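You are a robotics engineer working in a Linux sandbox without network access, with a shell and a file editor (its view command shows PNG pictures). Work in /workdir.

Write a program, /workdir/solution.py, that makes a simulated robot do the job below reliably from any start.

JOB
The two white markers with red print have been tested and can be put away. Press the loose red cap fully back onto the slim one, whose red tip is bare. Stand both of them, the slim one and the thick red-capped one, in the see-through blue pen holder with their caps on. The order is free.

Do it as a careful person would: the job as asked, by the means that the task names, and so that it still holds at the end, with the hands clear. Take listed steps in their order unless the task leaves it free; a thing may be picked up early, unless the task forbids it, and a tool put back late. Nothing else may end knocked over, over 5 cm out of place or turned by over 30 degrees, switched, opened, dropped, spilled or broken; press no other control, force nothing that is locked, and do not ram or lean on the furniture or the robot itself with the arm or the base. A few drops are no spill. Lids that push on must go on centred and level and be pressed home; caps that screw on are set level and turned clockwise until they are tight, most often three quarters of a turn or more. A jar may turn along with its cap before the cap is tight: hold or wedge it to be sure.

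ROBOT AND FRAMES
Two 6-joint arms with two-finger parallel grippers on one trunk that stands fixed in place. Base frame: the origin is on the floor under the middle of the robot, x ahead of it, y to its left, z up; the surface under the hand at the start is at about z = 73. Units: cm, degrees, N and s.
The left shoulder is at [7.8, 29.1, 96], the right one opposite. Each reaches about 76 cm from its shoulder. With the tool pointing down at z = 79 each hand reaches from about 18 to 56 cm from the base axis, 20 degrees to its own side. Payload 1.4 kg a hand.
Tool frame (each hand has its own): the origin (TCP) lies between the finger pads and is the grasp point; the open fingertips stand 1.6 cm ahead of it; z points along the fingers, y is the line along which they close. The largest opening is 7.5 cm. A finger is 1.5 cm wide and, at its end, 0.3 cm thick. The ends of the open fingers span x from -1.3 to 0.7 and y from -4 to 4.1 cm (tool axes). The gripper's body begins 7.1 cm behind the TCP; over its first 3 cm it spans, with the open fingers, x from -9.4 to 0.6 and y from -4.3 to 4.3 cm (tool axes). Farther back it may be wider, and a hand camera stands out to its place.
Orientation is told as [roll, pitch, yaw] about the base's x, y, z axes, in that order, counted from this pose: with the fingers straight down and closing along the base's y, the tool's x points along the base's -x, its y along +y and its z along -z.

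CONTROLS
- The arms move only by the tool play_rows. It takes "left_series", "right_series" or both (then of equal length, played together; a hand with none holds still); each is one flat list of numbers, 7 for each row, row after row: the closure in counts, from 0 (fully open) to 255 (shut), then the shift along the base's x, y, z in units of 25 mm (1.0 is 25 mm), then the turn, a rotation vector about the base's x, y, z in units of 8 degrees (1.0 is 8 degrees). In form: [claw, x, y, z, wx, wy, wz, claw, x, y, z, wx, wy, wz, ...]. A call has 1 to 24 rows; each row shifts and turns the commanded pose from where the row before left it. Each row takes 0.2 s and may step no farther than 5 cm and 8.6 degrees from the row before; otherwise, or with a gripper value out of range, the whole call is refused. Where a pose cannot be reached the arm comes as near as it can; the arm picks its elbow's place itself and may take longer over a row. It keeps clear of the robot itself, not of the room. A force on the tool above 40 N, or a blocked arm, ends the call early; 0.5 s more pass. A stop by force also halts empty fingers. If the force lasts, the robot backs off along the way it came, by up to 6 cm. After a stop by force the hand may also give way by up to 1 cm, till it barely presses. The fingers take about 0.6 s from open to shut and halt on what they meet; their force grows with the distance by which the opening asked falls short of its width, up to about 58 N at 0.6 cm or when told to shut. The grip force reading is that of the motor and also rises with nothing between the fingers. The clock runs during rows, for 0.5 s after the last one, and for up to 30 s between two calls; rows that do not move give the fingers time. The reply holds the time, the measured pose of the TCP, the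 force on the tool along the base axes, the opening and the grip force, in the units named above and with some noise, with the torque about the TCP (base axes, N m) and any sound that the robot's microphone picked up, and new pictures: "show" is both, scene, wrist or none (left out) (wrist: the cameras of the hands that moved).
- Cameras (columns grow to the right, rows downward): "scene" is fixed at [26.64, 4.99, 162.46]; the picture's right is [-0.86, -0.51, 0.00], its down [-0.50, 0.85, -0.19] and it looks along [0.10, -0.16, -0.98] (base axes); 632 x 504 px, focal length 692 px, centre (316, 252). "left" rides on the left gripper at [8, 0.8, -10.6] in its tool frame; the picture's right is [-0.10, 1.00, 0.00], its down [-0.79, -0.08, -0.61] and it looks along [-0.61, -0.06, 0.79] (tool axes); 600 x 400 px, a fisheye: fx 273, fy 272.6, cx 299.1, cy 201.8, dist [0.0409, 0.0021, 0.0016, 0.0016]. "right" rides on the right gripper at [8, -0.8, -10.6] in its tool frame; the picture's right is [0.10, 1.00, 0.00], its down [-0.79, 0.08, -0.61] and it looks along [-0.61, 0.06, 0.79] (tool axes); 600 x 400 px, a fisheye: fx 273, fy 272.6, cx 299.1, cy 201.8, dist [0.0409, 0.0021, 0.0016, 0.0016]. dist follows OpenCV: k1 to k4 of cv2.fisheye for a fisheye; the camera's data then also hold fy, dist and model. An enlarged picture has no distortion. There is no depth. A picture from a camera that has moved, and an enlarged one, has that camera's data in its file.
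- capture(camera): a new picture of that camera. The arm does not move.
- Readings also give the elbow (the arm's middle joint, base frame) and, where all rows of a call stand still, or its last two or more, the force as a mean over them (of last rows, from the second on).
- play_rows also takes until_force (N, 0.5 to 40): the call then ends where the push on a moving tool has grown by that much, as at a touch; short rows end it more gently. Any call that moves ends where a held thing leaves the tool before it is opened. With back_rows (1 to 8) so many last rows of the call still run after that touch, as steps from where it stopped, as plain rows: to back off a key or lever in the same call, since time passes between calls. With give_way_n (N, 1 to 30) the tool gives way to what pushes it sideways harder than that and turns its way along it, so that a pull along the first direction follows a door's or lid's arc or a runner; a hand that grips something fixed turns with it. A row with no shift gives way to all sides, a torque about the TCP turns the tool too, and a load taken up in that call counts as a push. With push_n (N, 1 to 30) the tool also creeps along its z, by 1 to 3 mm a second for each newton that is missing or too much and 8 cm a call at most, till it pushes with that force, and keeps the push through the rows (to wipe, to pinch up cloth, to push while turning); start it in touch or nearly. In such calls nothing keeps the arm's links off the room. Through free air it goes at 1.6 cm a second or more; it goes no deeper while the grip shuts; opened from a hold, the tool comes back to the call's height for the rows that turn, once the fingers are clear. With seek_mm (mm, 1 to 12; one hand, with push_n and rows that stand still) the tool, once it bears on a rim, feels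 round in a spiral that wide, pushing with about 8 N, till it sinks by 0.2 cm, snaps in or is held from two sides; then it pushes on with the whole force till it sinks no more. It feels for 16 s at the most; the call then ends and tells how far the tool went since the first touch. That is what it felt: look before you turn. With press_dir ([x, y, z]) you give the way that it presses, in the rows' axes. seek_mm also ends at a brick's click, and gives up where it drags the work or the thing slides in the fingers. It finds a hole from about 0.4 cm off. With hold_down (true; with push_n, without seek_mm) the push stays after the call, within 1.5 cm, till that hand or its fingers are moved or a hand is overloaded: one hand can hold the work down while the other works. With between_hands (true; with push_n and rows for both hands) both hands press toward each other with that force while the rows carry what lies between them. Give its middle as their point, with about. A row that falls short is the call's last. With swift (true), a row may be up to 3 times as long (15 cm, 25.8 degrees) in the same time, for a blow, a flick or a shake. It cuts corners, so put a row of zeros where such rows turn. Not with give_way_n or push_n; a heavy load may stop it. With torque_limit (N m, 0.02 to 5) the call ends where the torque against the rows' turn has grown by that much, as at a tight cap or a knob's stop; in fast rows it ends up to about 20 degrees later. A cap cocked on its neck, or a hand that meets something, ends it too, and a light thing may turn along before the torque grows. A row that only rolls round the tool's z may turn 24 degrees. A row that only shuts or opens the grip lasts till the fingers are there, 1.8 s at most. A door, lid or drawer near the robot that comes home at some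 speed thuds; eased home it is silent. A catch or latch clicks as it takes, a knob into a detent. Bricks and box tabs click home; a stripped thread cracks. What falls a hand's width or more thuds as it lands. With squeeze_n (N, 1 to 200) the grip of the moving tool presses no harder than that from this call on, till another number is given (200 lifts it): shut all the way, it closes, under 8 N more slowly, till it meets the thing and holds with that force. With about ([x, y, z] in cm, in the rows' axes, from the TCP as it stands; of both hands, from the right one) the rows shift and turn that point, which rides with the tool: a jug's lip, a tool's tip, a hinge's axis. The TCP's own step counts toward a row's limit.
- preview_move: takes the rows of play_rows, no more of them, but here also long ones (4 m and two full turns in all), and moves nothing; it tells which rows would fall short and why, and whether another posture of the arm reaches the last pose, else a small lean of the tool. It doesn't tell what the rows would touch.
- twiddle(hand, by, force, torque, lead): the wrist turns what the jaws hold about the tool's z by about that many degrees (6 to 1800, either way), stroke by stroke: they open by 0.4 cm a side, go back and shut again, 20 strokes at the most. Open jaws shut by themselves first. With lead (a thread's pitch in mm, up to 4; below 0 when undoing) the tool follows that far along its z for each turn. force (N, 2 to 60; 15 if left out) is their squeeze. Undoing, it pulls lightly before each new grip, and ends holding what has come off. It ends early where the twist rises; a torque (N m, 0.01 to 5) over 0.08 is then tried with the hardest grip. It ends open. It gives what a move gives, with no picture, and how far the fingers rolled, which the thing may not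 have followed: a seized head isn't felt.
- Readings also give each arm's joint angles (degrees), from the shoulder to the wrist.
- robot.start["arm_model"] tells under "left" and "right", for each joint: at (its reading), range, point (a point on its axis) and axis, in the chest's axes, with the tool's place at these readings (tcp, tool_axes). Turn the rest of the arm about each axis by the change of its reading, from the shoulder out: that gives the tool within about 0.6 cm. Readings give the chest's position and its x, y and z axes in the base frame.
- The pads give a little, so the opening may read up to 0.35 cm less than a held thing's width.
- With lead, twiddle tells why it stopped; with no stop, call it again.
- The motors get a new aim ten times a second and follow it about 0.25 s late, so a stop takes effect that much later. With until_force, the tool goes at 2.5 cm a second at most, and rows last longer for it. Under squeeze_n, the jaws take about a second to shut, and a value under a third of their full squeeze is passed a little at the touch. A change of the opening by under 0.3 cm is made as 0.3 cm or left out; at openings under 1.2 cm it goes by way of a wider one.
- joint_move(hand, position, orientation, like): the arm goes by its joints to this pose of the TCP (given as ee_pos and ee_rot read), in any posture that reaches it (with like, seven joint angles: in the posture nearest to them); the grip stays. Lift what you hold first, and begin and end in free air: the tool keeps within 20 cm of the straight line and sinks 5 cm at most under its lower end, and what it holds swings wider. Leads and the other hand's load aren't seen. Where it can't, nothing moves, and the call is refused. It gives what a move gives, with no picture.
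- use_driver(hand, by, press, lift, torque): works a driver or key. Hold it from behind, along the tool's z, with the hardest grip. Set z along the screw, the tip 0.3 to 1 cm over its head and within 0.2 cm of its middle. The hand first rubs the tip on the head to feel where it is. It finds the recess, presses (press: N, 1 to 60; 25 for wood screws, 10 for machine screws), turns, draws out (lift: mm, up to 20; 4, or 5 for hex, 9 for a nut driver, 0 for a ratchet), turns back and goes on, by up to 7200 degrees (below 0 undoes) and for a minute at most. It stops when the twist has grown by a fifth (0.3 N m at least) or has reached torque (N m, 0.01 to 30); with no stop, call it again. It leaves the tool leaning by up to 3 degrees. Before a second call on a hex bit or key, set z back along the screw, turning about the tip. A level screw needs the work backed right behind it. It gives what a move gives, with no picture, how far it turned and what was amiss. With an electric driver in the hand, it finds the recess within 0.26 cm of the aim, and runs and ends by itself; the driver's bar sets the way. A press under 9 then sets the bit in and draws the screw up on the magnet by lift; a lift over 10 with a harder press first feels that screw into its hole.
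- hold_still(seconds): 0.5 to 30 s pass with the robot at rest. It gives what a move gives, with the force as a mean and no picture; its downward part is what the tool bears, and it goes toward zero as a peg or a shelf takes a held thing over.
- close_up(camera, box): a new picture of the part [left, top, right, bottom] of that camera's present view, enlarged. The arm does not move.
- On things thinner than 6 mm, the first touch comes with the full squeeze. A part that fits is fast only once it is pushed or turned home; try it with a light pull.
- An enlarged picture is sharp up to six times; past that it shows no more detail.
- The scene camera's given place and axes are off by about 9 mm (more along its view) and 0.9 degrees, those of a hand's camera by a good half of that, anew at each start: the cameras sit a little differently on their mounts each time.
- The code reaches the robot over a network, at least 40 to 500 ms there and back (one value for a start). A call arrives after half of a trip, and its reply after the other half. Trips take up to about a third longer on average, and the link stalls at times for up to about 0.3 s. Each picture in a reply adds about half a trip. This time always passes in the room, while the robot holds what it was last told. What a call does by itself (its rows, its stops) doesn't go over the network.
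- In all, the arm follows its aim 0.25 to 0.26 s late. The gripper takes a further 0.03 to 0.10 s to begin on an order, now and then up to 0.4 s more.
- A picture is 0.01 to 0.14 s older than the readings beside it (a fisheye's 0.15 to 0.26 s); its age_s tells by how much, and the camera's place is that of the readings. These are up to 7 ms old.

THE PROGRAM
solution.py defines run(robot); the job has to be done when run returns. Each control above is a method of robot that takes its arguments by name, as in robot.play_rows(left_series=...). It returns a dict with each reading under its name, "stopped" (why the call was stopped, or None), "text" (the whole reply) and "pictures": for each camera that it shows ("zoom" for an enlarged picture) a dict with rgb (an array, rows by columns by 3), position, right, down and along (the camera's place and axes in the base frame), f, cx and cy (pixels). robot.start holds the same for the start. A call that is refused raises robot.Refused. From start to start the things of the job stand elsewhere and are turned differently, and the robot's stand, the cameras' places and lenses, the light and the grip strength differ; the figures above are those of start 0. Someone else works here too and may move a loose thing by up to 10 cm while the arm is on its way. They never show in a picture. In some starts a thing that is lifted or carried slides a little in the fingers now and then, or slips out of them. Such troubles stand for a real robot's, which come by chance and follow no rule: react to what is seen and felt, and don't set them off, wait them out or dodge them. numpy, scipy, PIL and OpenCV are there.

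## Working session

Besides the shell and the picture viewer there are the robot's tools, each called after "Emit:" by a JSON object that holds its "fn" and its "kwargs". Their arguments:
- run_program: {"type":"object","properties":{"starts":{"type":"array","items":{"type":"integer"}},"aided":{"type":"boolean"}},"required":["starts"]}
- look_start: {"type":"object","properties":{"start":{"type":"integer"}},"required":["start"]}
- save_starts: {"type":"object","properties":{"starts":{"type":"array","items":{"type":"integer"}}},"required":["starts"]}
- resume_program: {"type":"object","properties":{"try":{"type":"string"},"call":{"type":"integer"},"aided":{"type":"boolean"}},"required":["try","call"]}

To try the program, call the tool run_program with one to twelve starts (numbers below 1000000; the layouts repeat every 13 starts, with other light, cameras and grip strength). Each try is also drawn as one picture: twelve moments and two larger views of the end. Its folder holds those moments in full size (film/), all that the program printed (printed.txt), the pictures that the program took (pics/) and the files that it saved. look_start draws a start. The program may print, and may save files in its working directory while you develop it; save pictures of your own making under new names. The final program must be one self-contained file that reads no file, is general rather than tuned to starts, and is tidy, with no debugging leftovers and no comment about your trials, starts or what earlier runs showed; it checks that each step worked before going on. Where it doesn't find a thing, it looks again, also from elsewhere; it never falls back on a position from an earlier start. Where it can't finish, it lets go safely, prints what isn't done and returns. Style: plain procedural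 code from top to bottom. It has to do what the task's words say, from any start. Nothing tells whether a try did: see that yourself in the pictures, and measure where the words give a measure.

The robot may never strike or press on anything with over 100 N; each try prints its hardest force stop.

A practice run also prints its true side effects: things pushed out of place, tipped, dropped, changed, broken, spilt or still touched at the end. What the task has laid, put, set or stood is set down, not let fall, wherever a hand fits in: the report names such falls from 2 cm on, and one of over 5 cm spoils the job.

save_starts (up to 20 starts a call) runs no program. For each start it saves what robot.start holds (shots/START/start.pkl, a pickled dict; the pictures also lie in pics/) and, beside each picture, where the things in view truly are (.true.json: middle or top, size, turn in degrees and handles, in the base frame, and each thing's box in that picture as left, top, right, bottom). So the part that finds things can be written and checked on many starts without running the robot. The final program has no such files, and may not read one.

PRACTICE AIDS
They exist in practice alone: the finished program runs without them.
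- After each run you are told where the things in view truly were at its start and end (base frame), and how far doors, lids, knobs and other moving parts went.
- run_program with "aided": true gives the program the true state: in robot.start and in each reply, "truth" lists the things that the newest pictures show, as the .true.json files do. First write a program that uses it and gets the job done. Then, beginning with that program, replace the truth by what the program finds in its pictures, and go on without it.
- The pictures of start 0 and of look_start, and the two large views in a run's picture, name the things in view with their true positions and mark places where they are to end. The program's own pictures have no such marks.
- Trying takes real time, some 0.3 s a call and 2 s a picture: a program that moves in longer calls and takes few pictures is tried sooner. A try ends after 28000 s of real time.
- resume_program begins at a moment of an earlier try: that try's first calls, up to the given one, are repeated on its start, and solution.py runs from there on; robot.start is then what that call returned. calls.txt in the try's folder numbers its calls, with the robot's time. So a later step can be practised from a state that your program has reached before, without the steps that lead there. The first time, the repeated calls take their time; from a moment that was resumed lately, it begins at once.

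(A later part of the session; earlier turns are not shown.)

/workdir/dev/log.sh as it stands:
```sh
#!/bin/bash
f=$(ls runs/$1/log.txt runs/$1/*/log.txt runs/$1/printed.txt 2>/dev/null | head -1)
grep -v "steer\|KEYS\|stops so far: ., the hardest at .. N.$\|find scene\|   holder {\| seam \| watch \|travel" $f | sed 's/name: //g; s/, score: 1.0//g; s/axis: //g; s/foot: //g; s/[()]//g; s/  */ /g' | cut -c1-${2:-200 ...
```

Emit:
{"fn": "run_program", "kwargs": {"starts": [400,401,402,403,404,405,406,407,408,410,411,412], "aided": true}}

```text
start 400: the program ran to its end; ended at 339 s after 244 calls; force stops 0; side effects: none; picture: runs/024_start400/film.png
truly, at the start (base frame, cm): red ink permanent marker middle [44.8, 0.4, 73.8], turned 179.0 degrees; pen holder top [54.2, -9.3, 73.4], turned -69.0 degrees; red ink slim permanent marker middle [49.0, -17.3, 73.6], turned 172.0 degrees; marker refill pot middle [50.0, 56.0, 76.5], turned -120.0 degrees; ink pad middle [50.0, 41.0, 73.8], turned 180.0 degrees; rubber stamp middle [49.0, 27.0, 76.9], turned -160.0 degrees; slim permanent marker cap middle [34.9, -8.0, 75.1], turned 180.0 degrees; mesh pen pot middle [50.5, 69.0, 77.9], turned 180.0 degrees; fineliner cap middle [44.8, -13.4, 73.6], turned -39.0 degrees; permanent marker cap middle [44.7, -4.7, 73.8], turned 179.0 degrees; pen holder middle [54.2, -9.3, 78.4], turned -69.0 degrees; fineliner middle [48.1, -9.4, 73.5], turned -39.0 degrees; block of packing slips middle [64.0, 32.5, 73.5], turned -172.0 degrees; paper tray middle [71.5, 57.5, 76.2], turned 180.0 degrees; curled top note middle [63.7, -27.2, 75.9], its own corners [[68.0, -26.7, 79.0], [59.6, -28.8, 79.0], [59.8, -29.6, 73.6], [68.2, -27.5, 73.6]], 36%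 lying open; black ink refillable permanent marker middle [51.4, 13.7, 73.8], turned 117.0 degrees
truly, at the end (base frame, cm): red ink permanent marker middle [54.1, -7.0, 80.0], turned 9.0 degrees; pen holder top [54.3, -9.3, 73.4], turned -68.0 degrees; red ink slim permanent marker middle [52.5, -9.7, 79.9], turned -71.0 degrees; rubber stamp middle [49.0, 27.0, 76.9], turned -160.0 degrees; fineliner cap middle [44.8, -13.4, 73.6], turned -39.0 degrees; slim permanent marker cap middle [52.5, -9.6, 85.0], turned 103.0 degrees; ink pad middle [50.0, 41.0, 73.8], turned 180.0 degrees; refillable permanent marker cap middle [46.8, 11.4, 73.8], turned 117.0 degrees; permanent marker cap middle [54.1, -7.0, 85.2], turned 9.0 degrees; black ink refillable permanent marker middle [51.4, 13.7, 73.8], turned 117.0 degrees; fineliner middle [48.1, -9.4, 73.5], turned -39.0 degrees; pen holder middle [54.3, -9.3, 78.4], turned -68.0 degrees; marker refill pot middle [50.0, 56.0, 76.5], turned -120.0 degrees; curled top note middle [63.7, -27.2, 75.9], its own corners [[68.0, -26.7, 79.0], [59.6, -28.8, 79.0], [59.8, -29.6, 73.6], [68.2, -27.5, 73.6]], 36% lying open; click pen middle [63.0, -26.2, 74.0], turned 104.0 degrees; sticky note pad middle [63.2, -25.2, 73.3], turned -166.0 degrees
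truly, parts that move: click pen button slides from 0 (shut) to 8 (open) mm: -0 at the start, -0 to -0 on the way, -0 at the end

start 401: the program ran to its end; ended at 290 s after 236 calls; force stops 0; side effects: none; picture: runs/024_start401/film.png
truly, at the start (base frame, cm): red ink permanent marker middle [39.8, 0.4, 73.8], turned 179.0 degrees; pen holder top [49.8, -11.6, 73.4], turned 9.0 degrees; red ink slim permanent marker middle [40.0, -16.6, 73.6], turned 180.0 degrees; refillable permanent marker cap middle [41.8, 11.4, 73.8], turned 117.0 degrees; slim permanent marker cap middle [29.9, -8.0, 75.1], turned 180.0 degrees; permanent marker cap middle [39.7, -4.7, 73.8], turned 179.0 degrees; black ink refillable permanent marker middle [46.4, 13.7, 73.8], turned 117.0 degrees; pen holder middle [49.8, -11.6, 78.4], turned 9.0 degrees; rubber stamp middle [44.0, 27.0, 76.9], turned -160.0 degrees; fineliner middle [46.3, -18.3, 73.5], turned 12.0 degrees; slim permanent marker cap middle [60.9, -0.7, 73.7], turned 28.0 degrees; fineliner cap middle [47.4, -23.4, 73.5], turned 12.0 degrees; slim whiteboard marker cap middle [64.3, 3.5, 73.7], turned 20.0 degrees; black ink slim permanent marker middle [63.3, -5.2, 73.7], turned 28.0 degrees; black ink slim whiteboard marker middle [66.0, -1.3, 73.7], turned 20.0 degrees; gel pen cap middle [68.2, 4.3, 73.6], turned -163.0 degrees
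truly, at the end (base frame, cm): red ink permanent marker middle [50.8, -13.9, 80.0], turned -103.0 degrees; red ink slim permanent marker middle [50.6, -9.1, 79.9], turned 108.0 degrees; rubber stamp middle [44.0, 27.0, 76.9], turned -160.0 degrees; permanent marker cap middle [50.7, -14.0, 85.2], turned -103.0 degrees; fineliner cap middle [47.4, -23.4, 73.5], turned 12.0 degrees; ink pad middle [45.0, 41.0, 73.8], turned 180.0 degrees; fineliner middle [46.3, -18.3, 73.5], turned 12.0 degrees; refillable permanent marker cap middle [41.8, 11.4, 73.8], turned 117.0 degrees; slim permanent marker cap middle [50.6, -9.1, 85.0], turned -31.0 degrees; black ink refillable permanent marker middle [46.4, 13.7, 73.8], turned 117.0 degrees; pen holder middle [49.9, -11.6, 78.4], turned 9.0 degrees; curled top note middle [58.7, -27.2, 75.9], its own corners [[63.0, -26.7, 79.0], [54.7, -28.8, 79.0], [54.8, -29.6, 73.6], [63.2, -27.5, 73.6]], 36% lying open; marker refill pot middle [45.0, 56.0, 76.5], turned -120.0 degrees; click pen middle [58.0, -26.2, 74.0], turned 104.0 degrees; sticky note pad middle [58.2, -25.2, 73.3], turned -166.0 degrees; block of packing slips middle [59.0, 32.5, 73.5], turned -172.0 degrees
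truly, parts that move: cupboard light switch turns from -7 (shut) to 7 (open) degrees: -7 at the start, -7 to -7 on the way, -7 at the end; door light switch turns from -7 (shut) to 7 (open) degrees: -7 at the start, -7 to -7 on the way, -7 at the end; click pen button slides from 0 (shut) to 8 (open) mm: -0 at the start, -0 to -0 on the way, -0 at the end

start 402: the program ran to its end; ended at 604 s after 473 calls; force stops 0; side effects: none; picture: runs/024_start402/film.png
truly, at the start (base frame, cm): red ink permanent marker middle [49.8, 0.4, 73.8], turned 179.0 degrees; pen holder top [59.5, -10.8, 73.4], turned -28.0 degrees; red ink slim permanent marker middle [50.0, -16.6, 73.6], turned 180.0 degrees; slim permanent marker cap middle [39.9, -8.0, 75.1], turned 180.0 degrees; fineliner cap middle [55.1, -20.2, 73.6], turned -178.0 degrees; refillable permanent marker cap middle [51.8, 11.4, 73.8], turned 117.0 degrees; fineliner middle [54.9, -14.9, 73.5], turned -179.0 degrees; permanent marker cap middle [49.7, -4.7, 73.8], turned 179.0 degrees; pen holder middle [59.5, -10.8, 78.4], turned -28.0 degrees; black ink refillable permanent marker middle [56.4, 13.7, 73.8], turned 117.0 degrees; rubber stamp middle [54.0, 27.0, 76.9], turned -160.0 degrees; curled top note middle [68.7, -27.2, 75.9], its own corners [[73.0, -26.7, 79.0], [64.6, -28.8, 79.0], [64.8, -29.6, 73.6], [73.2, -27.5, 73.6]], 36% lying open; click pen middle [68.0, -26.2, 74.0], turned 104.0 degrees; sticky note pad middle [68.2, -25.2, 73.3], turned -166.0 degrees; click pen button middle [74.4, -24.7, 74.0], slid to -0.0 (shut 0.0, open 0.8); slim permanent marker cap middle [70.9, -0.7, 73.7], turned 28.0 degrees
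truly, at the end (base frame, cm): red ink permanent marker middle [61.3, -8.8, 80.0], turned -2.0 degrees; pen holder top [59.5, -10.8, 73.4], turned -28.0 degrees; red ink slim permanent marker middle [49.7, -1.8, 73.7], turned 58.0 degrees; rubber stamp middle [54.0, 27.0, 76.9], turned -160.0 degrees; fineliner cap middle [55.1, -20.2, 73.6], turned -178.0 degrees; ink pad middle [55.0, 41.0, 73.8], turned 180.0 degrees; refillable permanent marker cap middle [51.8, 11.4, 73.8], turned 117.0 degrees; fineliner middle [54.9, -14.9, 73.5], turned -179.0 degrees; slim permanent marker cap middle [45.3, 0.9, 73.6], turned 60.0 degrees; black ink refillable permanent marker middle [56.4, 13.7, 73.8], turned 117.0 degrees; permanent marker cap middle [61.4, -8.8, 85.2], turned -2.0 degrees; pen holder middle [59.5, -10.8, 78.4], turned -28.0 degrees; marker refill pot middle [55.0, 56.0, 76.5], turned -120.0 degrees
truly, parts that move: click pen button slides from 0 (shut) to 8 (open) mm: -0 at the start, -0 to -0 on the way, -0 at the end
Not done: the cap is not on the slim marker.
Not done: the slim marker does not stand in the holder.

start 403: the program ran to its end; ended at 467 s after 405 calls; force stops 0; side effects: fineliner was pushed out of place; pen holder was pushed out of place; picture: runs/024_start403/film.png
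truly, at the start (base frame, cm): red ink permanent marker middle [44.8, 0.4, 73.8], turned 179.0 degrees; pen holder top [55.2, -6.3, 73.4], turned -153.0 degrees; red ink slim permanent marker middle [45.0, -16.6, 73.6], turned 180.0 degrees; slim permanent marker cap middle [34.9, -8.0, 75.1], turned 180.0 degrees; refillable permanent marker cap middle [46.8, 11.4, 73.8], turned 117.0 degrees; permanent marker cap middle [44.7, -4.7, 73.8], turned 179.0 degrees; fineliner cap middle [50.1, 2.7, 73.6], turned 56.0 degrees; pen holder middle [55.2, -6.3, 78.4], turned -153.0 degrees; black ink refillable permanent marker middle [51.4, 13.7, 73.8], turned 117.0 degrees; rubber stamp middle [49.0, 27.0, 76.9], turned -160.0 degrees; fineliner middle [54.5, -0.2, 73.5], turned 56.0 degrees; curled top note middle [63.7, -27.2, 75.9], its own corners [[68.0, -26.7, 79.0], [59.6, -28.8, 79.0], [59.8, -29.6, 73.6], [68.2, -27.5, 73.6]], 36% lying open; click pen middle [63.0, -26.2, 74.0], turned 104.0 degrees; sticky note pad middle [63.2, -25.2, 73.3], turned -166.0 degrees
truly, at the end (base frame, cm): red ink permanent marker middle [60.7, 1.7, 80.0], turned 151.0 degrees; pen holder top [60.2, -1.2, 73.4], turned -157.0 degrees; red ink slim permanent marker middle [33.4, 13.0, 73.6], turned 179.0 degrees; slim permanent marker cap middle [34.7, 21.5, 75.1], turned 55.0 degrees; rubber stamp middle [49.0, 27.0, 76.9], turned -160.0 degrees; ink pad middle [50.0, 41.0, 73.8], turned 180.0 degrees; refillable permanent marker cap middle [46.8, 11.4, 73.8], turned 117.0 degrees; black ink refillable permanent marker middle [51.4, 13.7, 73.8], turned 117.0 degrees; marker refill pot middle [50.0, 56.0, 76.5], turned -120.0 degrees; curled top note middle [63.7, -27.2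, 75.9], its own corners [[68.0, -26.7, 79.0], [59.6, -28.8, 79.0], [59.8, -29.6, 73.6], [68.2, -27.5, 73.6]], 36% lying open; sticky note pad middle [63.2, -25.2, 73.3], turned -166.0 degrees; click pen middle [63.0, -26.2, 74.0], turned 104.0 degrees; fineliner cap middle [51.2, 2.2, 73.5], turned 98.0 degrees; block of packing slips middle [64.0, 32.5, 73.5], turned -172.0 degrees
Not done: the cap is not on the slim marker.
Not done: the slim marker does not stand in the holder.

start 404: the program ran to its end; ended at 317 s after 261 calls; force stops 0; side effects: none; picture: runs/024_start404/film.png
truly, at the start (base frame, cm): red ink permanent marker middle [49.8, 10.4, 73.8], turned 179.0 degrees; red ink slim permanent marker middle [50.0, -6.6, 73.6], turned 180.0 degrees; slim permanent marker cap middle [39.9, 2.0, 75.1], turned 180.0 degrees; refillable permanent marker cap middle [51.8, 21.4, 73.8], turned 117.0 degrees; permanent marker cap middle [49.7, 5.3, 73.8], turned 179.0 degrees; pen holder middle [58.8, -1.6, 78.4], turned 71.0 degrees; black ink refillable permanent marker middle [56.4, 23.7, 73.8], turned 117.0 degrees; fineliner middle [63.6, -5.5, 73.5], turned -79.0 degrees; rubber stamp middle [54.0, 37.0, 76.9], turned -160.0 degrees; curled top note middle [68.7, -17.2, 75.9], its own corners [[73.0, -16.7, 79.0], [64.7, -18.8, 79.0], [64.8, -19.6, 73.6], [73.2, -17.5, 73.6]], 36% lying open; sticky note pad middle [68.2, -15.2, 73.3], turned -166.0 degrees; click pen middle [68.0, -16.2, 74.0], turned 104.0 degrees; fineliner cap middle [68.7, -4.5, 73.6], turned -79.0 degrees; slim permanent marker cap middle [70.9, 9.3, 73.7], turned 28.0 degrees; slim whiteboard marker cap middle [74.3, 13.5, 73.7], turned 20.0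 degrees
truly, at the end (base frame, cm): red ink permanent marker middle [57.0, -0.5, 80.0], turned -140.0 degrees; pen holder top [58.8, -1.6, 73.4], turned 71.0 degrees; red ink slim permanent marker middle [61.5, -2.9, 79.9], turned 5.0 degrees; refillable permanent marker cap middle [51.8, 21.4, 73.8], turned 117.0 degrees; rubber stamp middle [54.0, 37.0, 76.9], turned -160.0 degrees; black ink refillable permanent marker middle [56.4, 23.7, 73.8], turned 117.0 degrees; ink pad middle [55.0, 51.0, 73.8], turned 180.0 degrees; permanent marker cap middle [57.0, -0.5, 85.2], turned -140.0 degrees
truly, parts that move: click pen button slides from 0 (shut) to 8 (open) mm: -0 at the start, -0 to -0 on the way, -0 at the end

start 405: the program ran to its end; ended at 259 s after 233 calls; force stops 0; side effects: none; picture: runs/024_start405/film.png
truly, at the start (base frame, cm): red ink permanent marker middle [39.8, 10.4, 73.8], turned 179.0 degrees; pen holder top [48.6, -3.0, 73.4], turned 45.0 degrees; red ink slim permanent marker middle [40.0, -6.6, 73.6], turned 180.0 degrees; slim permanent marker cap middle [29.9, 2.0, 75.1], turned 180.0 degrees; refillable permanent marker cap middle [41.8, 21.4, 73.8], turned 117.0 degrees; pen holder middle [48.6, -3.0, 78.4], turned 45.0 degrees; permanent marker cap middle [39.7, 5.3, 73.8], turned 179.0 degrees; fineliner middle [51.1, -8.6, 73.5], turned -106.0 degrees; black ink refillable permanent marker middle [46.4, 23.7, 73.8], turned 117.0 degrees; rubber stamp middle [44.0, 37.0, 76.9], turned -160.0 degrees; curled top note middle [58.7, -17.2, 75.9], its own corners [[63.0, -16.7, 79.0], [54.7, -18.8, 79.0], [54.8, -19.6, 73.6], [63.2, -17.5, 73.6]], 36% lying open; fineliner cap middle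 [56.2, -10.0, 73.6], turned -106.0 degrees; click pen middle [58.0, -16.2, 74.0], turned 104.0 degrees; sticky note pad middle [58.2, -15.2, 73.3], turned -166.0 degrees; slim permanent marker cap middle [60.9, 9.3, 73.7], turned 28.0 degrees; slim whiteboard marker cap middle [64.3, 13.5, 73.7], turned 20.0 degrees
truly, at the end (base frame, cm): red ink permanent marker middle [50.3, -5.1, 80.0], turned -129.0 degrees; pen holder top [48.6, -3.0, 73.4], turned 45.0 degrees; red ink slim permanent marker middle [47.4, -0.6, 79.9], turned -94.0 degrees; refillable permanent marker cap middle [41.8, 21.4, 73.8], turned 117.0 degrees; rubber stamp middle [44.0, 37.0, 76.9], turned -160.0 degrees; black ink refillable permanent marker middle [46.4, 23.7, 73.8], turned 117.0 degrees; permanent marker cap middle [50.2, -5.1, 85.2], turned -129.0 degrees; ink pad middle [45.0, 51.0, 73.8], turned 180.0 degrees; slim permanent marker cap middle [47.4, -0.5, 85.0], turned 90.0 degrees; fineliner middle [51.1, -8.6, 73.5], turned -106.0 degrees; pen holder middle [48.6, -3.0, 78.4], turned 45.0 degrees; curled top note middle [58.7, -17.2, 75.9], its own corners [[63.0, -16.7, 79.0], [54.7, -18.8, 79.0], [54.8, -19.6, 73.6], [63.2, -17.5, 73.6]], 36% lying open; click pen middle [58.0, -16.2, 74.0], turned 104.0 degrees; block of packing slips middle [59.0, 42.5, 73.5], turned -172.0 degrees; sticky note pad middle [58.2, -15.2, 73.3], turned -166.0 degrees; fineliner cap middle [56.2, -10.0, 73.6], turned -106.0 degrees
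truly, parts that move: click pen button slides from 0 (shut) to 8 (open) mm: -0 at the start, -0 to -0 on the way, -0 at the end

start 406: the program ran to its end; ended at 277 s after 208 calls; force stops 0; side effects: none; picture: runs/024_start406/film.png
truly, at the start (base frame, cm): red ink permanent marker middle [39.8, 5.4, 73.8], turned 179.0 degrees; pen holder top [50.2, -4.5, 73.4], turned 12.0 degrees; red ink slim permanent marker middle [40.0, -11.6, 73.6], turned 180.0 degrees; refillable permanent marker cap middle [41.8, 16.4, 73.8], turned 117.0 degrees; slim permanent marker cap middle [29.9, -3.0, 75.1], turned 180.0 degrees; fineliner middle [49.3, -10.6, 73.5], turned -139.0 degrees; pen holder middle [50.2, -4.5, 78.4], turned 12.0 degrees; permanent marker cap middle [39.7, 0.3, 73.8], turned 179.0 degrees; black ink refillable permanent marker middle [46.4, 18.7, 73.8], turned 117.0 degrees; fineliner cap middle [52.8, -14.5, 73.6], turned -139.0 degrees; rubber stamp middle [44.0, 32.0, 76.9], turned -160.0 degrees; curled top note middle [58.7, -22.2, 75.9], its own corners [[63.0, -21.7, 79.0], [54.7, -23.8, 79.0], [54.8, -24.6, 73.6], [63.2, -22.5, 73.6]], 36% lying open; click pen middle [58.0, -21.2, 74.0], turned 104.0 degrees; sticky note pad middle [58.2, -20.2, 73.3], turned -166.0 degrees; slim permanent marker cap middle [60.9, 4.3, 73.7], turned 28.0 degrees; black ink slim permanent marker middle [63.3, -0.2, 73.7], turned 28.0 degrees
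truly, at the end (base frame, cm): red ink permanent marker middle [50.6, -7.2, 80.0], turned -136.0 degrees; pen holder top [50.2, -4.5, 73.4], turned 12.0 degrees; red ink slim permanent marker middle [50.2, -2.1, 79.9], turned -100.0 degrees; rubber stamp middle [44.0, 32.0, 76.9], turned -160.0 degrees; refillable permanent marker cap middle [41.8, 16.4, 73.8], turned 117.0 degrees; black ink refillable permanent marker middle [46.4, 18.7, 73.8], turned 117.0 degrees; ink pad middle [45.0, 46.0, 73.8], turned 180.0 degrees; permanent marker cap middle [50.5, -7.3, 85.2], turned -136.0 degrees; fineliner middle [49.3, -10.6, 73.5], turned -139.0 degrees; fineliner cap middle [52.8, -14.5, 73.6], turned -139.0 degrees; slim permanent marker cap middle [50.2, -2.2, 85.0], turned -12.0 degrees; curled top note middle [58.7, -22.2, 75.9], its own corners [[63.0, -21.7, 79.0], [54.7, -23.8, 79.0], [54.8, -24.6, 73.6], [63.2, -22.5, 73.6]], 36% lying open; pen holder middle [50.2, -4.5, 78.4], turned 12.0 degrees; click pen middle [58.0, -21.2, 74.0], turned 104.0 degrees; block of packing slips middle [59.0, 37.5, 73.5], turned -172.0 degrees; sticky note pad middle [58.2, -20.2, 73.3], turned -166.0 degrees
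truly, parts that move: click pen button slides from 0 (shut) to 8 (open) mm: -0 at the start, -0 to -0 on the way, -0 at the end

start 407: the program ran to its end; ended at 319 s after 218 calls; force stops 0; side effects: none; picture: runs/024_start407/film.png
truly, at the start (base frame, cm): red ink permanent marker middle [49.8, 0.4, 73.8], turned 179.0 degrees; pen holder top [59.8, -9.7, 73.4], turned 158.0 degrees; red ink slim permanent marker middle [50.0, -16.6, 73.6], turned 180.0 degrees; slim permanent marker cap middle [39.9, -8.0, 75.1], turned 180.0 degrees; marker refill pot middle [55.0, 56.0, 76.5], turned -120.0 degrees; ink pad middle [55.0, 41.0, 73.8], turned 180.0 degrees; permanent marker cap middle [49.7, -4.7, 73.8], turned 179.0 degrees; rubber stamp middle [54.0, 27.0, 76.9], turned -160.0 degrees; mesh pen pot middle [55.5, 69.0, 77.9], turned 180.0 degrees; pen holder middle [59.8, -9.7, 78.4], turned 158.0 degrees; curled top note middle [68.7, -27.2, 75.9], its own corners [[73.0, -26.7, 79.0], [64.6, -28.8, 79.0], [64.8, -29.6, 73.6], [73.2, -27.5, 73.6]], 36% lying open; sticky note pad middle [68.2, -25.2, 73.3], turned -166.0 degrees; click pen middle [68.0, -26.2, 74.0], turned 104.0 degrees; fineliner middle [64.0, -5.2, 73.5], turned 7.0 degrees; block of packing slips middle [69.0, 32.5, 73.5], turned -172.0 degrees; fineliner cap middle [63.2, 0.0, 73.6], turned 7.0 degrees
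truly, at the end (base frame, cm): red ink permanent marker middle [61.5, -7.8, 80.0], turned -3.0 degrees; pen holder top [59.8, -9.7, 73.4], turned 158.0 degrees; red ink slim permanent marker middle [59.1, -11.4, 79.9], turned -148.0 degrees; rubber stamp middle [54.0, 27.0, 76.9], turned -160.0 degrees; refillable permanent marker cap middle [51.8, 11.4, 73.8], turned 117.0 degrees; ink pad middle [55.0, 41.0, 73.8], turned 180.0 degrees; slim permanent marker cap middle [59.1, -11.5, 85.0], turned -96.0 degrees; black ink refillable permanent marker middle [56.4, 13.7, 73.8], turned 117.0 degrees; permanent marker cap middle [61.6, -7.8, 85.2], turned -3.0 degrees; pen holder middle [59.8, -9.7, 78.4], turned 158.0 degrees; marker refill pot middle [55.0, 56.0, 76.5], turned -120.0 degrees
truly, parts that move: click pen button slides from 0 (shut) to 8 (open) mm: -0 at the start, -0 to -0 on the way, -0 at the end

start 408: the program ran to its end; ended at 273 s after 236 calls; force stops 0; side effects: none; picture: runs/024_start408/film.png
truly, at the start (base frame, cm): red ink permanent marker middle [49.8, 0.4, 73.8], turned 179.0 degrees; pen holder top [60.0, -8.1, 73.4], turned 87.0 degrees; red ink slim permanent marker middle [50.0, -16.6, 73.6], turned 180.0 degrees; slim permanent marker cap middle [39.9, -8.0, 75.1], turned 180.0 degrees; refillable permanent marker cap middle [51.8, 11.4, 73.8], turned 117.0 degrees; permanent marker cap middle [49.7, -4.7, 73.8], turned 179.0 degrees; black ink refillable permanent marker middle [56.4, 13.7, 73.8], turned 117.0 degrees; pen holder middle [60.0, -8.1, 78.4], turned 87.0 degrees; rubber stamp middle [54.0, 27.0, 76.9], turned -160.0 degrees; curled top note middle [68.7, -27.2, 75.9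], its own corners [[73.0, -26.7, 79.0], [64.6, -28.8, 79.0], [64.8, -29.6, 73.6], [73.2, -27.5, 73.6]], 36% lying open; fineliner middle [65.6, -10.6, 73.5], turned -64.0 degrees; sticky note pad middle [68.2, -25.2, 73.3], turned -166.0 degrees; click pen middle [68.0, -26.2, 74.0], turned 104.0 degrees; fineliner cap middle [70.3, -8.2, 73.6], turned -64.0 degrees; slim permanent marker cap middle [70.9, -0.7, 73.7], turned 28.0 degrees
truly, at the end (base frame, cm): red ink permanent marker middle [61.1, -5.9, 80.0], turned -1.0 degrees; pen holder top [60.0, -8.1, 73.4], turned 87.0 degrees; red ink slim permanent marker middle [60.0, -10.4, 79.9], turned 1.0 degrees; rubber stamp middle [54.0, 27.0, 76.9], turned -160.0 degrees; refillable permanent marker cap middle [51.8, 11.4, 73.8], turned 117.0 degrees; ink pad middle [55.0, 41.0, 73.8], turned 180.0 degrees; slim permanent marker cap middle [60.1, -10.4, 85.0], turned 2.0 degrees; black ink refillable permanent marker middle [56.4, 13.7, 73.8], turned 117.0 degrees; permanent marker cap middle [61.1, -5.9, 85.2], turned -1.0 degrees; marker refill pot middle [55.0, 56.0, 76.5], turned -120.0 degrees; pen holder middle [60.0, -8.1, 78.4], turned 87.0 degrees
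truly, parts that move: click pen button slides from 0 (shut) to 8 (open) mm: -0 at the start, -0 to -0 on the way, -0 at the end

start 410: the program ran to its end; ended at 320 s after 243 calls; force stops 0; side effects: none; picture: runs/024_start410/film.png
truly, at the start (base frame, cm): red ink permanent marker middle [44.8, 10.4, 73.8], turned 179.0 degrees; pen holder top [56.1, -1.5, 73.4], turned 82.0 degrees; red ink slim permanent marker middle [45.0, -6.6, 73.6], turned 180.0 degrees; slim permanent marker cap middle [34.9, 2.0, 75.1], turned 180.0 degrees; permanent marker cap middle [44.7, 5.3, 73.8], turned 179.0 degrees; refillable permanent marker cap middle [46.8, 21.4, 73.8], turned 117.0 degrees; black ink refillable permanent marker middle [51.4, 23.7, 73.8], turned 117.0 degrees; pen holder middle [56.1, -1.5, 78.4], turned 82.0 degrees; rubber stamp middle [49.0, 37.0, 76.9], turned -160.0 degrees; slim permanent marker cap middle [65.9, 9.3, 73.7], turned 28.0 degrees; fineliner middle [61.5, -4.4, 73.5], turned -68.0 degrees; curled top note middle [63.7, -17.2, 75.9], its own corners [[68.0, -16.7, 79.0], [59.7, -18.8, 79.0], [59.8, -19.6, 73.6], [68.2, -17.5, 73.6]], 36% lying open; sticky note pad middle [63.2, -15.2, 73.3], turned -166.0 degrees; slim whiteboard marker cap middle [69.3, 13.5, 73.7], turned 20.0 degrees; click pen middle [63.0, -16.2, 74.0], turned 104.0 degrees; black ink slim permanent marker middle [68.3, 4.8, 73.7], turned 28.0 degrees
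truly, at the end (base frame, cm): red ink permanent marker middle [57.2, 0.5, 80.0], turned -113.0 degrees; pen holder top [56.1, -1.5, 73.4], turned 82.0 degrees; red ink slim permanent marker middle [56.0, -3.9, 79.9], turned 18.0 degrees; refillable permanent marker cap middle [46.8, 21.4, 73.8], turned 117.0 degrees; rubber stamp middle [49.0, 37.0, 76.9], turned -160.0 degrees; black ink refillable permanent marker middle [51.4, 23.7, 73.8], turned 117.0 degrees; ink pad middle [50.0, 51.0, 73.8], turned 180.0 degrees; slim permanent marker cap middle [56.0, -3.8, 85.0], turned 121.0 degrees; permanent marker cap middle [57.1, 0.4, 85.2], turned -113.0 degrees; curled top note middle [63.7, -17.2, 75.9], its own corners [[68.0, -16.7, 79.0], [59.7, -18.8, 79.0], [59.8, -19.6, 73.6], [68.2, -17.5, 73.6]], 36% lying open
truly, parts that move: click pen button slides from 0 (shut) to 8 (open) mm: -0 at the start, -0 to -0 on the way, -0 at the end

start 411: the program ran to its end; ended at 267 s after 202 calls; force stops 0; side effects: none; picture: runs/024_start411/film.png
truly, at the start (base frame, cm): red ink permanent marker middle [44.8, 0.4, 73.8], turned 179.0 degrees; pen holder top [53.9, -10.3, 73.4], turned -23.0 degrees; red ink slim permanent marker middle [45.0, -16.6, 73.6], turned 180.0 degrees; slim permanent marker cap middle [34.9, -8.0, 75.1], turned 180.0 degrees; refillable permanent marker cap middle [46.8, 11.4, 73.8], turned 117.0 degrees; permanent marker cap middle [44.7, -4.7, 73.8], turned 179.0 degrees; black ink refillable permanent marker middle [51.4, 13.7, 73.8], turned 117.0 degrees; pen holder middle [53.9, -10.3, 78.4], turned -23.0 degrees; rubber stamp middle [49.0, 27.0, 76.9], turned -160.0 degrees; fineliner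 middle [49.7, -14.8, 73.5], turned -174.0 degrees; fineliner cap middle [50.3, -20.0, 73.6], turned -174.0 degrees; slim permanent marker cap middle [65.9, -0.7, 73.7], turned 28.0 degrees; slim whiteboard marker cap middle [69.3, 3.5, 73.7], turned 20.0 degrees; curled top note middle [63.7, -27.2, 75.9], its own corners [[68.0, -26.7, 79.0], [59.6, -28.8, 79.0], [59.8, -29.6, 73.6], [68.2, -27.5, 73.6]], 36% lying open; black ink slim permanent marker middle [68.3, -5.2, 73.7], turned 28.0 degrees; click pen middle [63.0, -26.2, 74.0], turned 104.0 degrees
truly, at the end (base frame, cm): red ink permanent marker middle [55.7, -8.1, 80.0], turned 1.0 degrees; pen holder top [53.9, -10.3, 73.4], turned -23.0 degrees; red ink slim permanent marker middle [52.9, -12.1, 79.9], turned -128.0 degrees; rubber stamp middle [49.0, 27.0, 76.9], turned -160.0 degrees; fineliner cap middle [50.3, -20.0, 73.6], turned -174.0 degrees; slim permanent marker cap middle [53.0, -12.1, 85.0], turned 48.0 degrees; refillable permanent marker cap middle [46.8, 11.4, 73.8], turned 117.0 degrees; ink pad middle [50.0, 41.0, 73.8], turned 180.0 degrees; fineliner middle [49.7, -14.8, 73.5], turned -174.0 degrees; black ink refillable permanent marker middle [51.4, 13.7, 73.8], turned 117.0 degrees; permanent marker cap middle [55.7, -8.1, 85.2], turned 1.0 degrees; pen holder middle [53.9, -10.3, 78.4], turned -23.0 degrees; marker refill pot middle [50.0, 56.0, 76.5], turned -120.0 degrees; curled top note middle [63.7, -27.2, 75.9], its own corners [[68.0, -26.7, 79.0], [59.6, -28.8, 79.0], [59.8, -29.6, 73.6], [68.2, -27.5, 73.6]], 36% lying open; click pen middle [63.0, -26.2, 74.0], turned 104.0 degrees; sticky note pad middle [63.2, -25.2, 73.3], turned -166.0 degrees
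truly, parts that move: click pen button slides from 0 (shut) to 8 (open) mm: -0 at the start, -0 to -0 on the way, -0 at the end

start 412: the program ran to its end; ended at 234 s after 204 calls; force stops 0; side effects: none; picture: runs/024_start412/film.png
truly, at the start (base frame, cm): red ink permanent marker middle [44.8, 5.4, 73.8], turned 179.0 degrees; pen holder top [56.0, -3.9, 73.4], turned 9.0 degrees; red ink slim permanent marker middle [45.0, -11.6, 73.6], turned 180.0 degrees; slim permanent marker cap middle [34.9, -3.0, 75.1], turned 180.0 degrees; permanent marker cap middle [44.7, 0.3, 73.8], turned 179.0 degrees; pen holder middle [56.0, -3.9, 78.4], turned 9.0 degrees; fineliner middle [54.8, -9.9, 73.5], turned -142.0 degrees; ink pad middle [50.0, 46.0, 73.8], turned 180.0 degrees; rubber stamp middle [49.0, 32.0, 76.9], turned -160.0 degrees; fineliner cap middle [58.1, -14.0, 73.6], turned -141.0 degrees; marker refill pot middle [50.0, 61.0, 76.5], turned -120.0 degrees; refillable permanent marker cap middle [46.8, 16.4, 73.8], turned 117.0 degrees; curled top note middle [63.7, -22.2, 75.9], its own corners [[68.0, -21.7, 79.0], [59.7, -23.8, 79.0], [59.8, -24.6, 73.6], [68.2, -22.5, 73.6]], 36% lying open; sticky note pad middle [63.2, -20.2, 73.3], turned -166.0 degrees; click pen middle [63.0, -21.2, 74.0], turned 104.0 degrees; mesh pen pot middle [50.5, 74.0, 77.9], turned 180.0 degrees
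truly, at the end (base frame, cm): red ink permanent marker middle [56.6, -1.5, 80.0], turned -129.0 degrees; pen holder top [56.0, -3.9, 73.4], turned 9.0 degrees; red ink slim permanent marker middle [56.3, -6.3, 79.9], turned 12.0 degrees; rubber stamp middle [49.0, 32.0, 76.9], turned -160.0 degrees; refillable permanent marker cap middle [46.8, 16.4, 73.8], turned 117.0 degrees; black ink refillable permanent marker middle [51.4, 18.7, 73.8], turned 117.0 degrees; ink pad middle [50.0, 46.0, 73.8], turned 180.0 degrees; slim permanent marker cap middle [56.3, -6.3, 85.0], turned 71.0 degrees; fineliner middle [54.8, -9.9, 73.5], turned -142.0 degrees; fineliner cap middle [58.1, -14.0, 73.6], turned -141.0 degrees; permanent marker cap middle [56.5, -1.6, 85.2], turned -129.0 degrees; curled top note middle [63.7, -22.2, 75.9], its own corners [[68.0, -21.7, 79.0], [59.7, -23.8, 79.0], [59.8, -24.6, 73.6], [68.2, -22.5, 73.6]], 36% lying open; pen holder middle [56.0, -3.9, 78.4], turned 9.0 degrees; click pen middle [63.0, -21.2, 74.0], turned 104.0 degrees; marker refill pot middle [50.0, 61.0, 76.5], turned -120.0 degrees; sticky note pad middle [63.2, -20.2, 73.3], turned -166.0 degrees
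truly, parts that move: click pen button slides from 0 (shut) to 8 (open) mm: -0 at the start, -0 to -0 on the way, -0 at the end
```

```bash
cd /workdir; grep -c FAILED runs/024_*/log.txt; dev/log.sh 024_start402 200 | grep -v "stops so far\| sight \| offset \|   pick" | awk -F'[|\\]]' '$2>=45 && $2<=260'
```

```text
runs/024_start400/log.txt:1
runs/024_start401/log.txt:4
runs/024_start402/log.txt:14
runs/024_start403/log.txt:23
runs/024_start404/log.txt:4
runs/024_start405/log.txt:1
runs/024_start406/log.txt:1
runs/024_start407/log.txt:1
runs/024_start408/log.txt:1
runs/024_start410/log.txt:2
runs/024_start411/log.txt:1
runs/024_start412/log.txt:1
[68|47] floor 0.18
[68|47] TRUTH thick [60.7, -9.0, 91.0] y-2 t1; slim [50.0, -16.6, 73.6] y180 t90; holder [59.5, -10.8, 78.4] y-28 t0
[73|51] in holder left thick mid [61.66 -8.06 82.86] axis [-0.02 0.01 1. ] score 0.91
[80|57] SURVEY [59.72 -9.52 83.9 ] [bare mid [ 50.51 -15.21 73.65] axis [ 0. -1. 0.] score 0.93, cap mid [40.64 -6.78 75.15] axis [0. 0. 1.] score 0.86]
[80|57] TRUTH thick [61.3, -8.8, 80.0] y-2 t0; slim [50.0, -16.6, 73.6] y180 t90; cap [39.9, -8.0, 75.1] y180 t0; holder [59.5, -10.8, 78.4] y-28 t0
[80|57] take cap 0.00, left, {cap, [0.75, 0. , 3.6 ], [-0.37, 0. , -0.93]}, [0.5 , 0.87, 0. ]
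[88|59] pick cap mid [ 40.56 -10.37 75.26] axis [-0.02 0.04 1. ] score 0.97 at [39.85 -6.25 84.13]
[90|61] pick cap mid [ 40.31 -10.22 75.2 ] axis [0.01 0.03 1. ] score 0.92 at [40.16 -9.95 79.62]
[101|67] gap 1.26
[103|69] grip left {cap, [0.75, 0. , 3.6 ], [-0.37, 0. , -0.93]} -> {cap, [0.65, 0.01, 3.37], [-0.37, -0. , -0.93], score: 0.91} gap 1.26
[107|70] take bare 0.98, right, {bare, [-7.35, 0. , 3.57], [ 0.94, 0. , -0.34]}, [-0.99, -0. , -0.16]
[110|72] pick bare mid [ 50.18 -16.01 73.44] axis [-0. -1. 0.01] score 0.93 at [ 50.71 -17.17 82.2 ]
[113|74] pick bare mid [ 50.15 -16.07 73.4 ] axis [-0.01 -1. -0.01] score 0.76 at [ 49.77 -17.48 77.16]
[121|80] touch 0.86
[122|81] gap 1.16
[124|83] grip right {bare, [-7.35, 0. , 3.57], [ 0.94, 0. , -0.34]} -> {bare, [-7.17, 0.18, 4.2 ], [ 0.91, -0.01, -0.41], score: 0.63} gap 1.16
[124|83] capping 0.99, [31., 8., 73.], [0.87, 0.5 , 0. ], [ 0.64, -0.77, 0. ]
[133|86] grip right {bare, [-7.17, 0.18, 4.2 ], [ 0.91, -0.01, -0.41], score: 0.63} -> {bare, [-7.54, 0.15, 4.33], [ 0.91, -0.01, -0.41], score: 0.61} gap 1.16
[148|98] stand -0.58
[152|100] grip left {cap, [0.65, 0.01, 3.37], [-0.37, -0. , -0.93], score: 0.91} -> {cap, [0.68, 0.02, 3.43], [-0.37, -0. , -0.93], score: 0.88} gap 1.26
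[152|101] nib for left bare mid [31.11 4.85 78.58] axis [-0.01 0.02 1. ] score 0.93 for right bare mid [31.01 8.01 78.79] axis [-0. -0.01 1. ] score 0.61
[156|104] thread halt 0 mouth 14.88 miss [ 0.15 -0.36 -0. ] 0.39 lean 4.95 way [-0. -0.01 1. ]
[156|104] TRUTH slim [31.6, 7.1, 79.4] y-48 t2; cap [32.2, 6.7, 89.8] y72 t4
[161|109] thread halt 0 mouth 13.74 miss [ 0.01 -0.03 -0. ] 0.03 lean 0.46 way [-0.04 0.01 1. ]
[161|109] TRUTH slim [31.6, 7.1, 79.4] y-48 t2; cap [31.9, 7.0, 88.8] y71 t2
[168|115] thread halt 1 mouth 12.16 miss [ 0.09 -0.06 -0. ] 0.11 lean 0.17 way [-0.01 -0.01 1. ]
[168|115] TRUTH slim [31.6, 7.1, 79.4] y-48 t2; cap [31.9, 7.0, 87.3] y72 t2
[180|123] TRUTH slim [31.6, 7.1, 79.4] y-48 t2; cap [31.9, 7.0, 85.9] y72 t2
[184|124] FAILED cap_marker 
[189|127] SURVEY [59.72 -9.52 83.9 ] []
[189|127] TRUTH thick [61.3, -8.8, 80.0] y-2 t0; slim [32.5, -23.9, 86.7] y35 t74; cap [30.5, 24.3, 87.2] y-148 t12; holder [59.5, -10.8, 78.4] y-28 t0
[189|127] capping 1.05, [31., 8., 73.], [0.87, 0.5 , 0. ], [ 0.64, -0.77, 0. ]
[195|129] grip right {bare, [-7.54, 0.15, 4.33], [ 0.91, -0.01, -0.41], score: 0.61} -> {bare, [-7.55, 0.15, 4.35], [ 0.91, -0. , -0.41], score: 0.61} gap 1.16
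[211|142] stand -0.63
[216|144] grip left {cap, [0.68, 0.02, 3.43], [-0.37, -0. , -0.93], score: 0.88} -> {cap, [0.67, 0.01, 3.42], [-0.37, -0. , -0.93], score: 0.88} gap 1.26
[216|145] nib for left bare mid [31.28 4.99 78.64] axis [-0.02 0.01 1. ] score 0.93 for right bare mid [31.14 8.22 78.75] axis [-0.01 -0.02 1. ] score 0.61
[219|148] thread halt 0 mouth 14.89 miss [ 0.17 -0.12 -0. ] 0.21 lean 5.38 way [-0.01 -0.03 1. ]
[219|148] TRUTH slim [31.7, 7.2, 79.4] y-48 t2; cap [32.2, 6.9, 89.8] y72 t5
[225|153] thread halt 0 mouth 13.45 miss [-0.17 0.01 -0. ] 0.17 lean 0.38 way [-0.05 0. 1. ]
[225|153] TRUTH slim [31.7, 7.2, 79.4] y-48 t2; cap [31.7, 7.0, 88.5] y72 t3
[231|159] thread halt 1 mouth 12.14 miss [-0.06 -0.16 -0. ] 0.17 lean 0.5 way [-0.01 -0.01 1. ]
[231|159] TRUTH slim [31.7, 7.2, 79.4] y-48 t2; cap [31.8, 6.9, 87.3] y72 t3
[234|162] thread halt 1 mouth 12.14 miss [-0.03 -0.07 -0. ] 0.07 lean 0.16 way [-0. -0.01 1. ]
[234|162] TRUTH slim [31.7, 7.2, 79.4] y-48 t2; cap [31.8, 7.0, 87.3] y72 t3
[240|167] thread halt 2 mouth 11.0 miss [ 0.03 -0.01 -0. ] 0.03 lean 0.68 way [0.02 0. 1. ]
[240|167] TRUTH slim [31.7, 7.2, 79.4] y-48 t2; cap [31.8, 7.0, 86.2] y72 t3
[246|172] thread halt 3 mouth 9.82 miss [-0.02 0.03 0. ] 0.03 lean 0.15 way [ 0.03 -0.02 1. ]
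[246|172] TRUTH slim [31.7, 7.2, 79.4] y-48 t2; cap [31.8, 7.1, 85.0] y72 t4
[254|178] press 7 [-0.11 0.13 -0.07] F [-0.4, 0.3, 9.3] R [31.43 7.36 81.05]
[255|179] TEXT [heard: snap]
[255|179] press 14 [-0.27 0.06 -0.23] F [0.7, -0.4, 14.1] R [31.44 7.36 81.04]
[256|180] TEXT [left hand out of reach, approached as far as the arm can: row 2 row 2: the arm would meet the other arm; short by 1.0 cm and 2.0 degrees]
[256|180] press 21 [-0.28 0.15 -0.31] F [0.6, -0.6, 17.6] R [31.44 7.37 81.03]
[260|183] TEXT [left hand out of reach, approached as far as the arm can: row 1 row 1: the arm would meet the other arm; short by 1.4 cm and 3.0 degrees]
[260|184] seat cap mid [31.02 8.13 84.15] axis [-0.01 -0.03 1. ] score 0.00 9.6
[260|184] TRUTH slim [31.7, 7.3, 79.3] y-48 t2; cap [31.8, 7.2, 84.5] y72 t2
[265|185] FAILED cap_marker 
[270|189] widths [1.46, 1.47]
[270|190] widths [1.31, 1.11]
[270|191] widths [1.24, 1.13]
[270|192] widths [1.19, 1.04]
[276|195] widths [1.33, 1.24]
[276|195] find right rough 0.27 cap mid [ 70.6 -21.49 73.66] axis [-0.98 -0.22 0. ] score 0.32
[276|196] widths [0.95, 1.11]
[276|196] find right rough 0.26 cap mid [ 66.35 -22.51 73.66] axis [0.98 0.22 0. ] score 0.39
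[276|197] widths [1.49, 1.35]
[276|197] find right rough 0.26 cap mid [ 65.86 -27.26 73.66] axis [-0.33 0.94 0. ] score 0.31
[276|198] widths [1.58, 1.31]
[276|198] find right rough 0.21 cap mid [ 72.86 -22.65 73.66] axis [ 0.51 -0.86 0. ] score 0.11
[284|202] widths [1.47, 1.01]
[284|202] find left rough 0.34 cap mid [ 68.12 -31.2 73.66] axis [ 0.37 -0.93 0. ] score 0.29
[284|203] widths [1.25, 1.15]
[284|203] find left rough 0.3 cap mid [ 69.06 -30.72 73.66] axis [ 0.27 -0.96 0. ] score 0.30
[284|204] find left rough 0.3 cap mid [ 70.09 -33.78 75.15] axis [0. 0. 1.] score 0.12
[292|208] widths [1.54, 1.14]
[292|208] find right rough 0.31 cap mid [ 65.61 -26.79 73.66] axis [-0.43 0.9 0. ] score 0.23
[292|209] widths [1.39, 1.21]
[292|209] find right rough 0.22 cap mid [ 66.19 -22.36 73.66] axis [0.97 0.25 0. ] score 0.45
[302|213] SURVEY [59.72 -9.52 83.9 ] []
[302|213] TRUTH thick [61.3, -8.8, 80.0] y-2 t0; slim [32.4, -23.8, 86.9] y36 t74; cap [27.4, -23.8, 88.3] y104 t74; holder [59.5, -10.8, 78.4] y-28 t0
[302|213] FAILED cap_marker 
[302|216] widths [1.48, 1.41]
[302|217] widths [1.21, 1.18]
[302|218] widths [1.46, 1.39]
[302|219] widths [1.5, 1.14]
[308|222] widths [1.29, 1.03]
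[308|222] find right rough 0.26 cap mid [ 70.72 -21.49 73.66] axis [-0.98 -0.22 0. ] score 0.33
[308|223] widths [1.14, 1.16]
[308|223] find right rough 0.22 cap mid [ 76.34 -24.82 73.66] axis [-0.94 0.33 0. ] score 0.05
[308|224] widths [1.42, 1.10]
[308|224] find right rough 0.21 cap mid [ 65.1 -24.31 73.66] axis [ 0.21 -0.98 0. ] score 0.37
[308|225] find right rough 0.26 cap mid [ 66.52 -28.27 75.15] axis [0. 0. 1.] score 0.17
[316|229] widths [1.12, 1.37]
[316|229] find left rough 0.38 cap mid [ 69.4 -32.87 73.66] axis [ 0.61 -0.79 0. ] score 0.14
[316|230] widths [1.23, 1.33]
[316|230] find left rough 0.33 cap mid [ 69.02 -30.77 73.66] axis [-0.26 0.97 0. ] score 0.31
[316|231] find left rough 0.31 cap mid [ 69.97 -33.57 75.15] axis [0. 0. 1.] score 0.13
[333|238] SURVEY [59.72 -9.52 83.9 ] []
[333|238] TRUTH thick [61.3, -8.8, 80.0] y-2 t0; slim [32.5, -23.8, 86.7] y36 t74; cap [27.6, -23.9, 88.0] y104 t74; holder [59.5, -10.8, 78.4] y-28 t0
[333|238] FAILED cap_marker 
[333|241] widths [1.46, 1.4]
[333|242] widths [1.27, 1.43]
[333|243] widths [1.52, 1.31]
[333|244] widths [1.21, 1.47]
[339|247] widths [1.42, 1.23]
[339|247] find right rough 0.21 cap mid [ 72.99 -22.6 73.66] axis [ 0.51 -0.86 0. ] score 0.11
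[339|248] find right rough 0.28 cap mid [ 66.57 -28.33 75.15] axis [0. 0. 1.] score 0.16
[345|252] widths [1.11, 1.42]
[345|252] find left rough 0.35 cap mid [ 68.1 -31.25 73.66] axis [-0.36 0.93 0. ] score 0.30
[345|253] widths [1.41, 1.37]
[345|253] find left rough 0.32 cap mid [ 69.06 -30.82 73.66] axis [ 0.27 -0.96 0. ] score 0.30
[345|254] widths [1.44, 1.33]
[345|254] find left rough 0.26 cap mid [ 76.16 -38.67 73.66] axis [ 0.53 -0.85 0. ] score 0.16
[345|255] find left rough 0.26 cap mid [ 70.03 -33.74 75.15] axis [0. 0. 1.] score 0.12
[354|259] widths [1.47, 1.38]
[354|259] find right rough 0.31 cap mid [ 65.1 -27.12 73.66] axis [ 0.6 -0.8 0. ] score 0.17
[354|260] widths [1.29, 1.22]
[354|260] find right rough 0.22 cap mid [ 66.17 -22.37 73.66] axis [-0.97 -0.22 0. ] score 0.45
```

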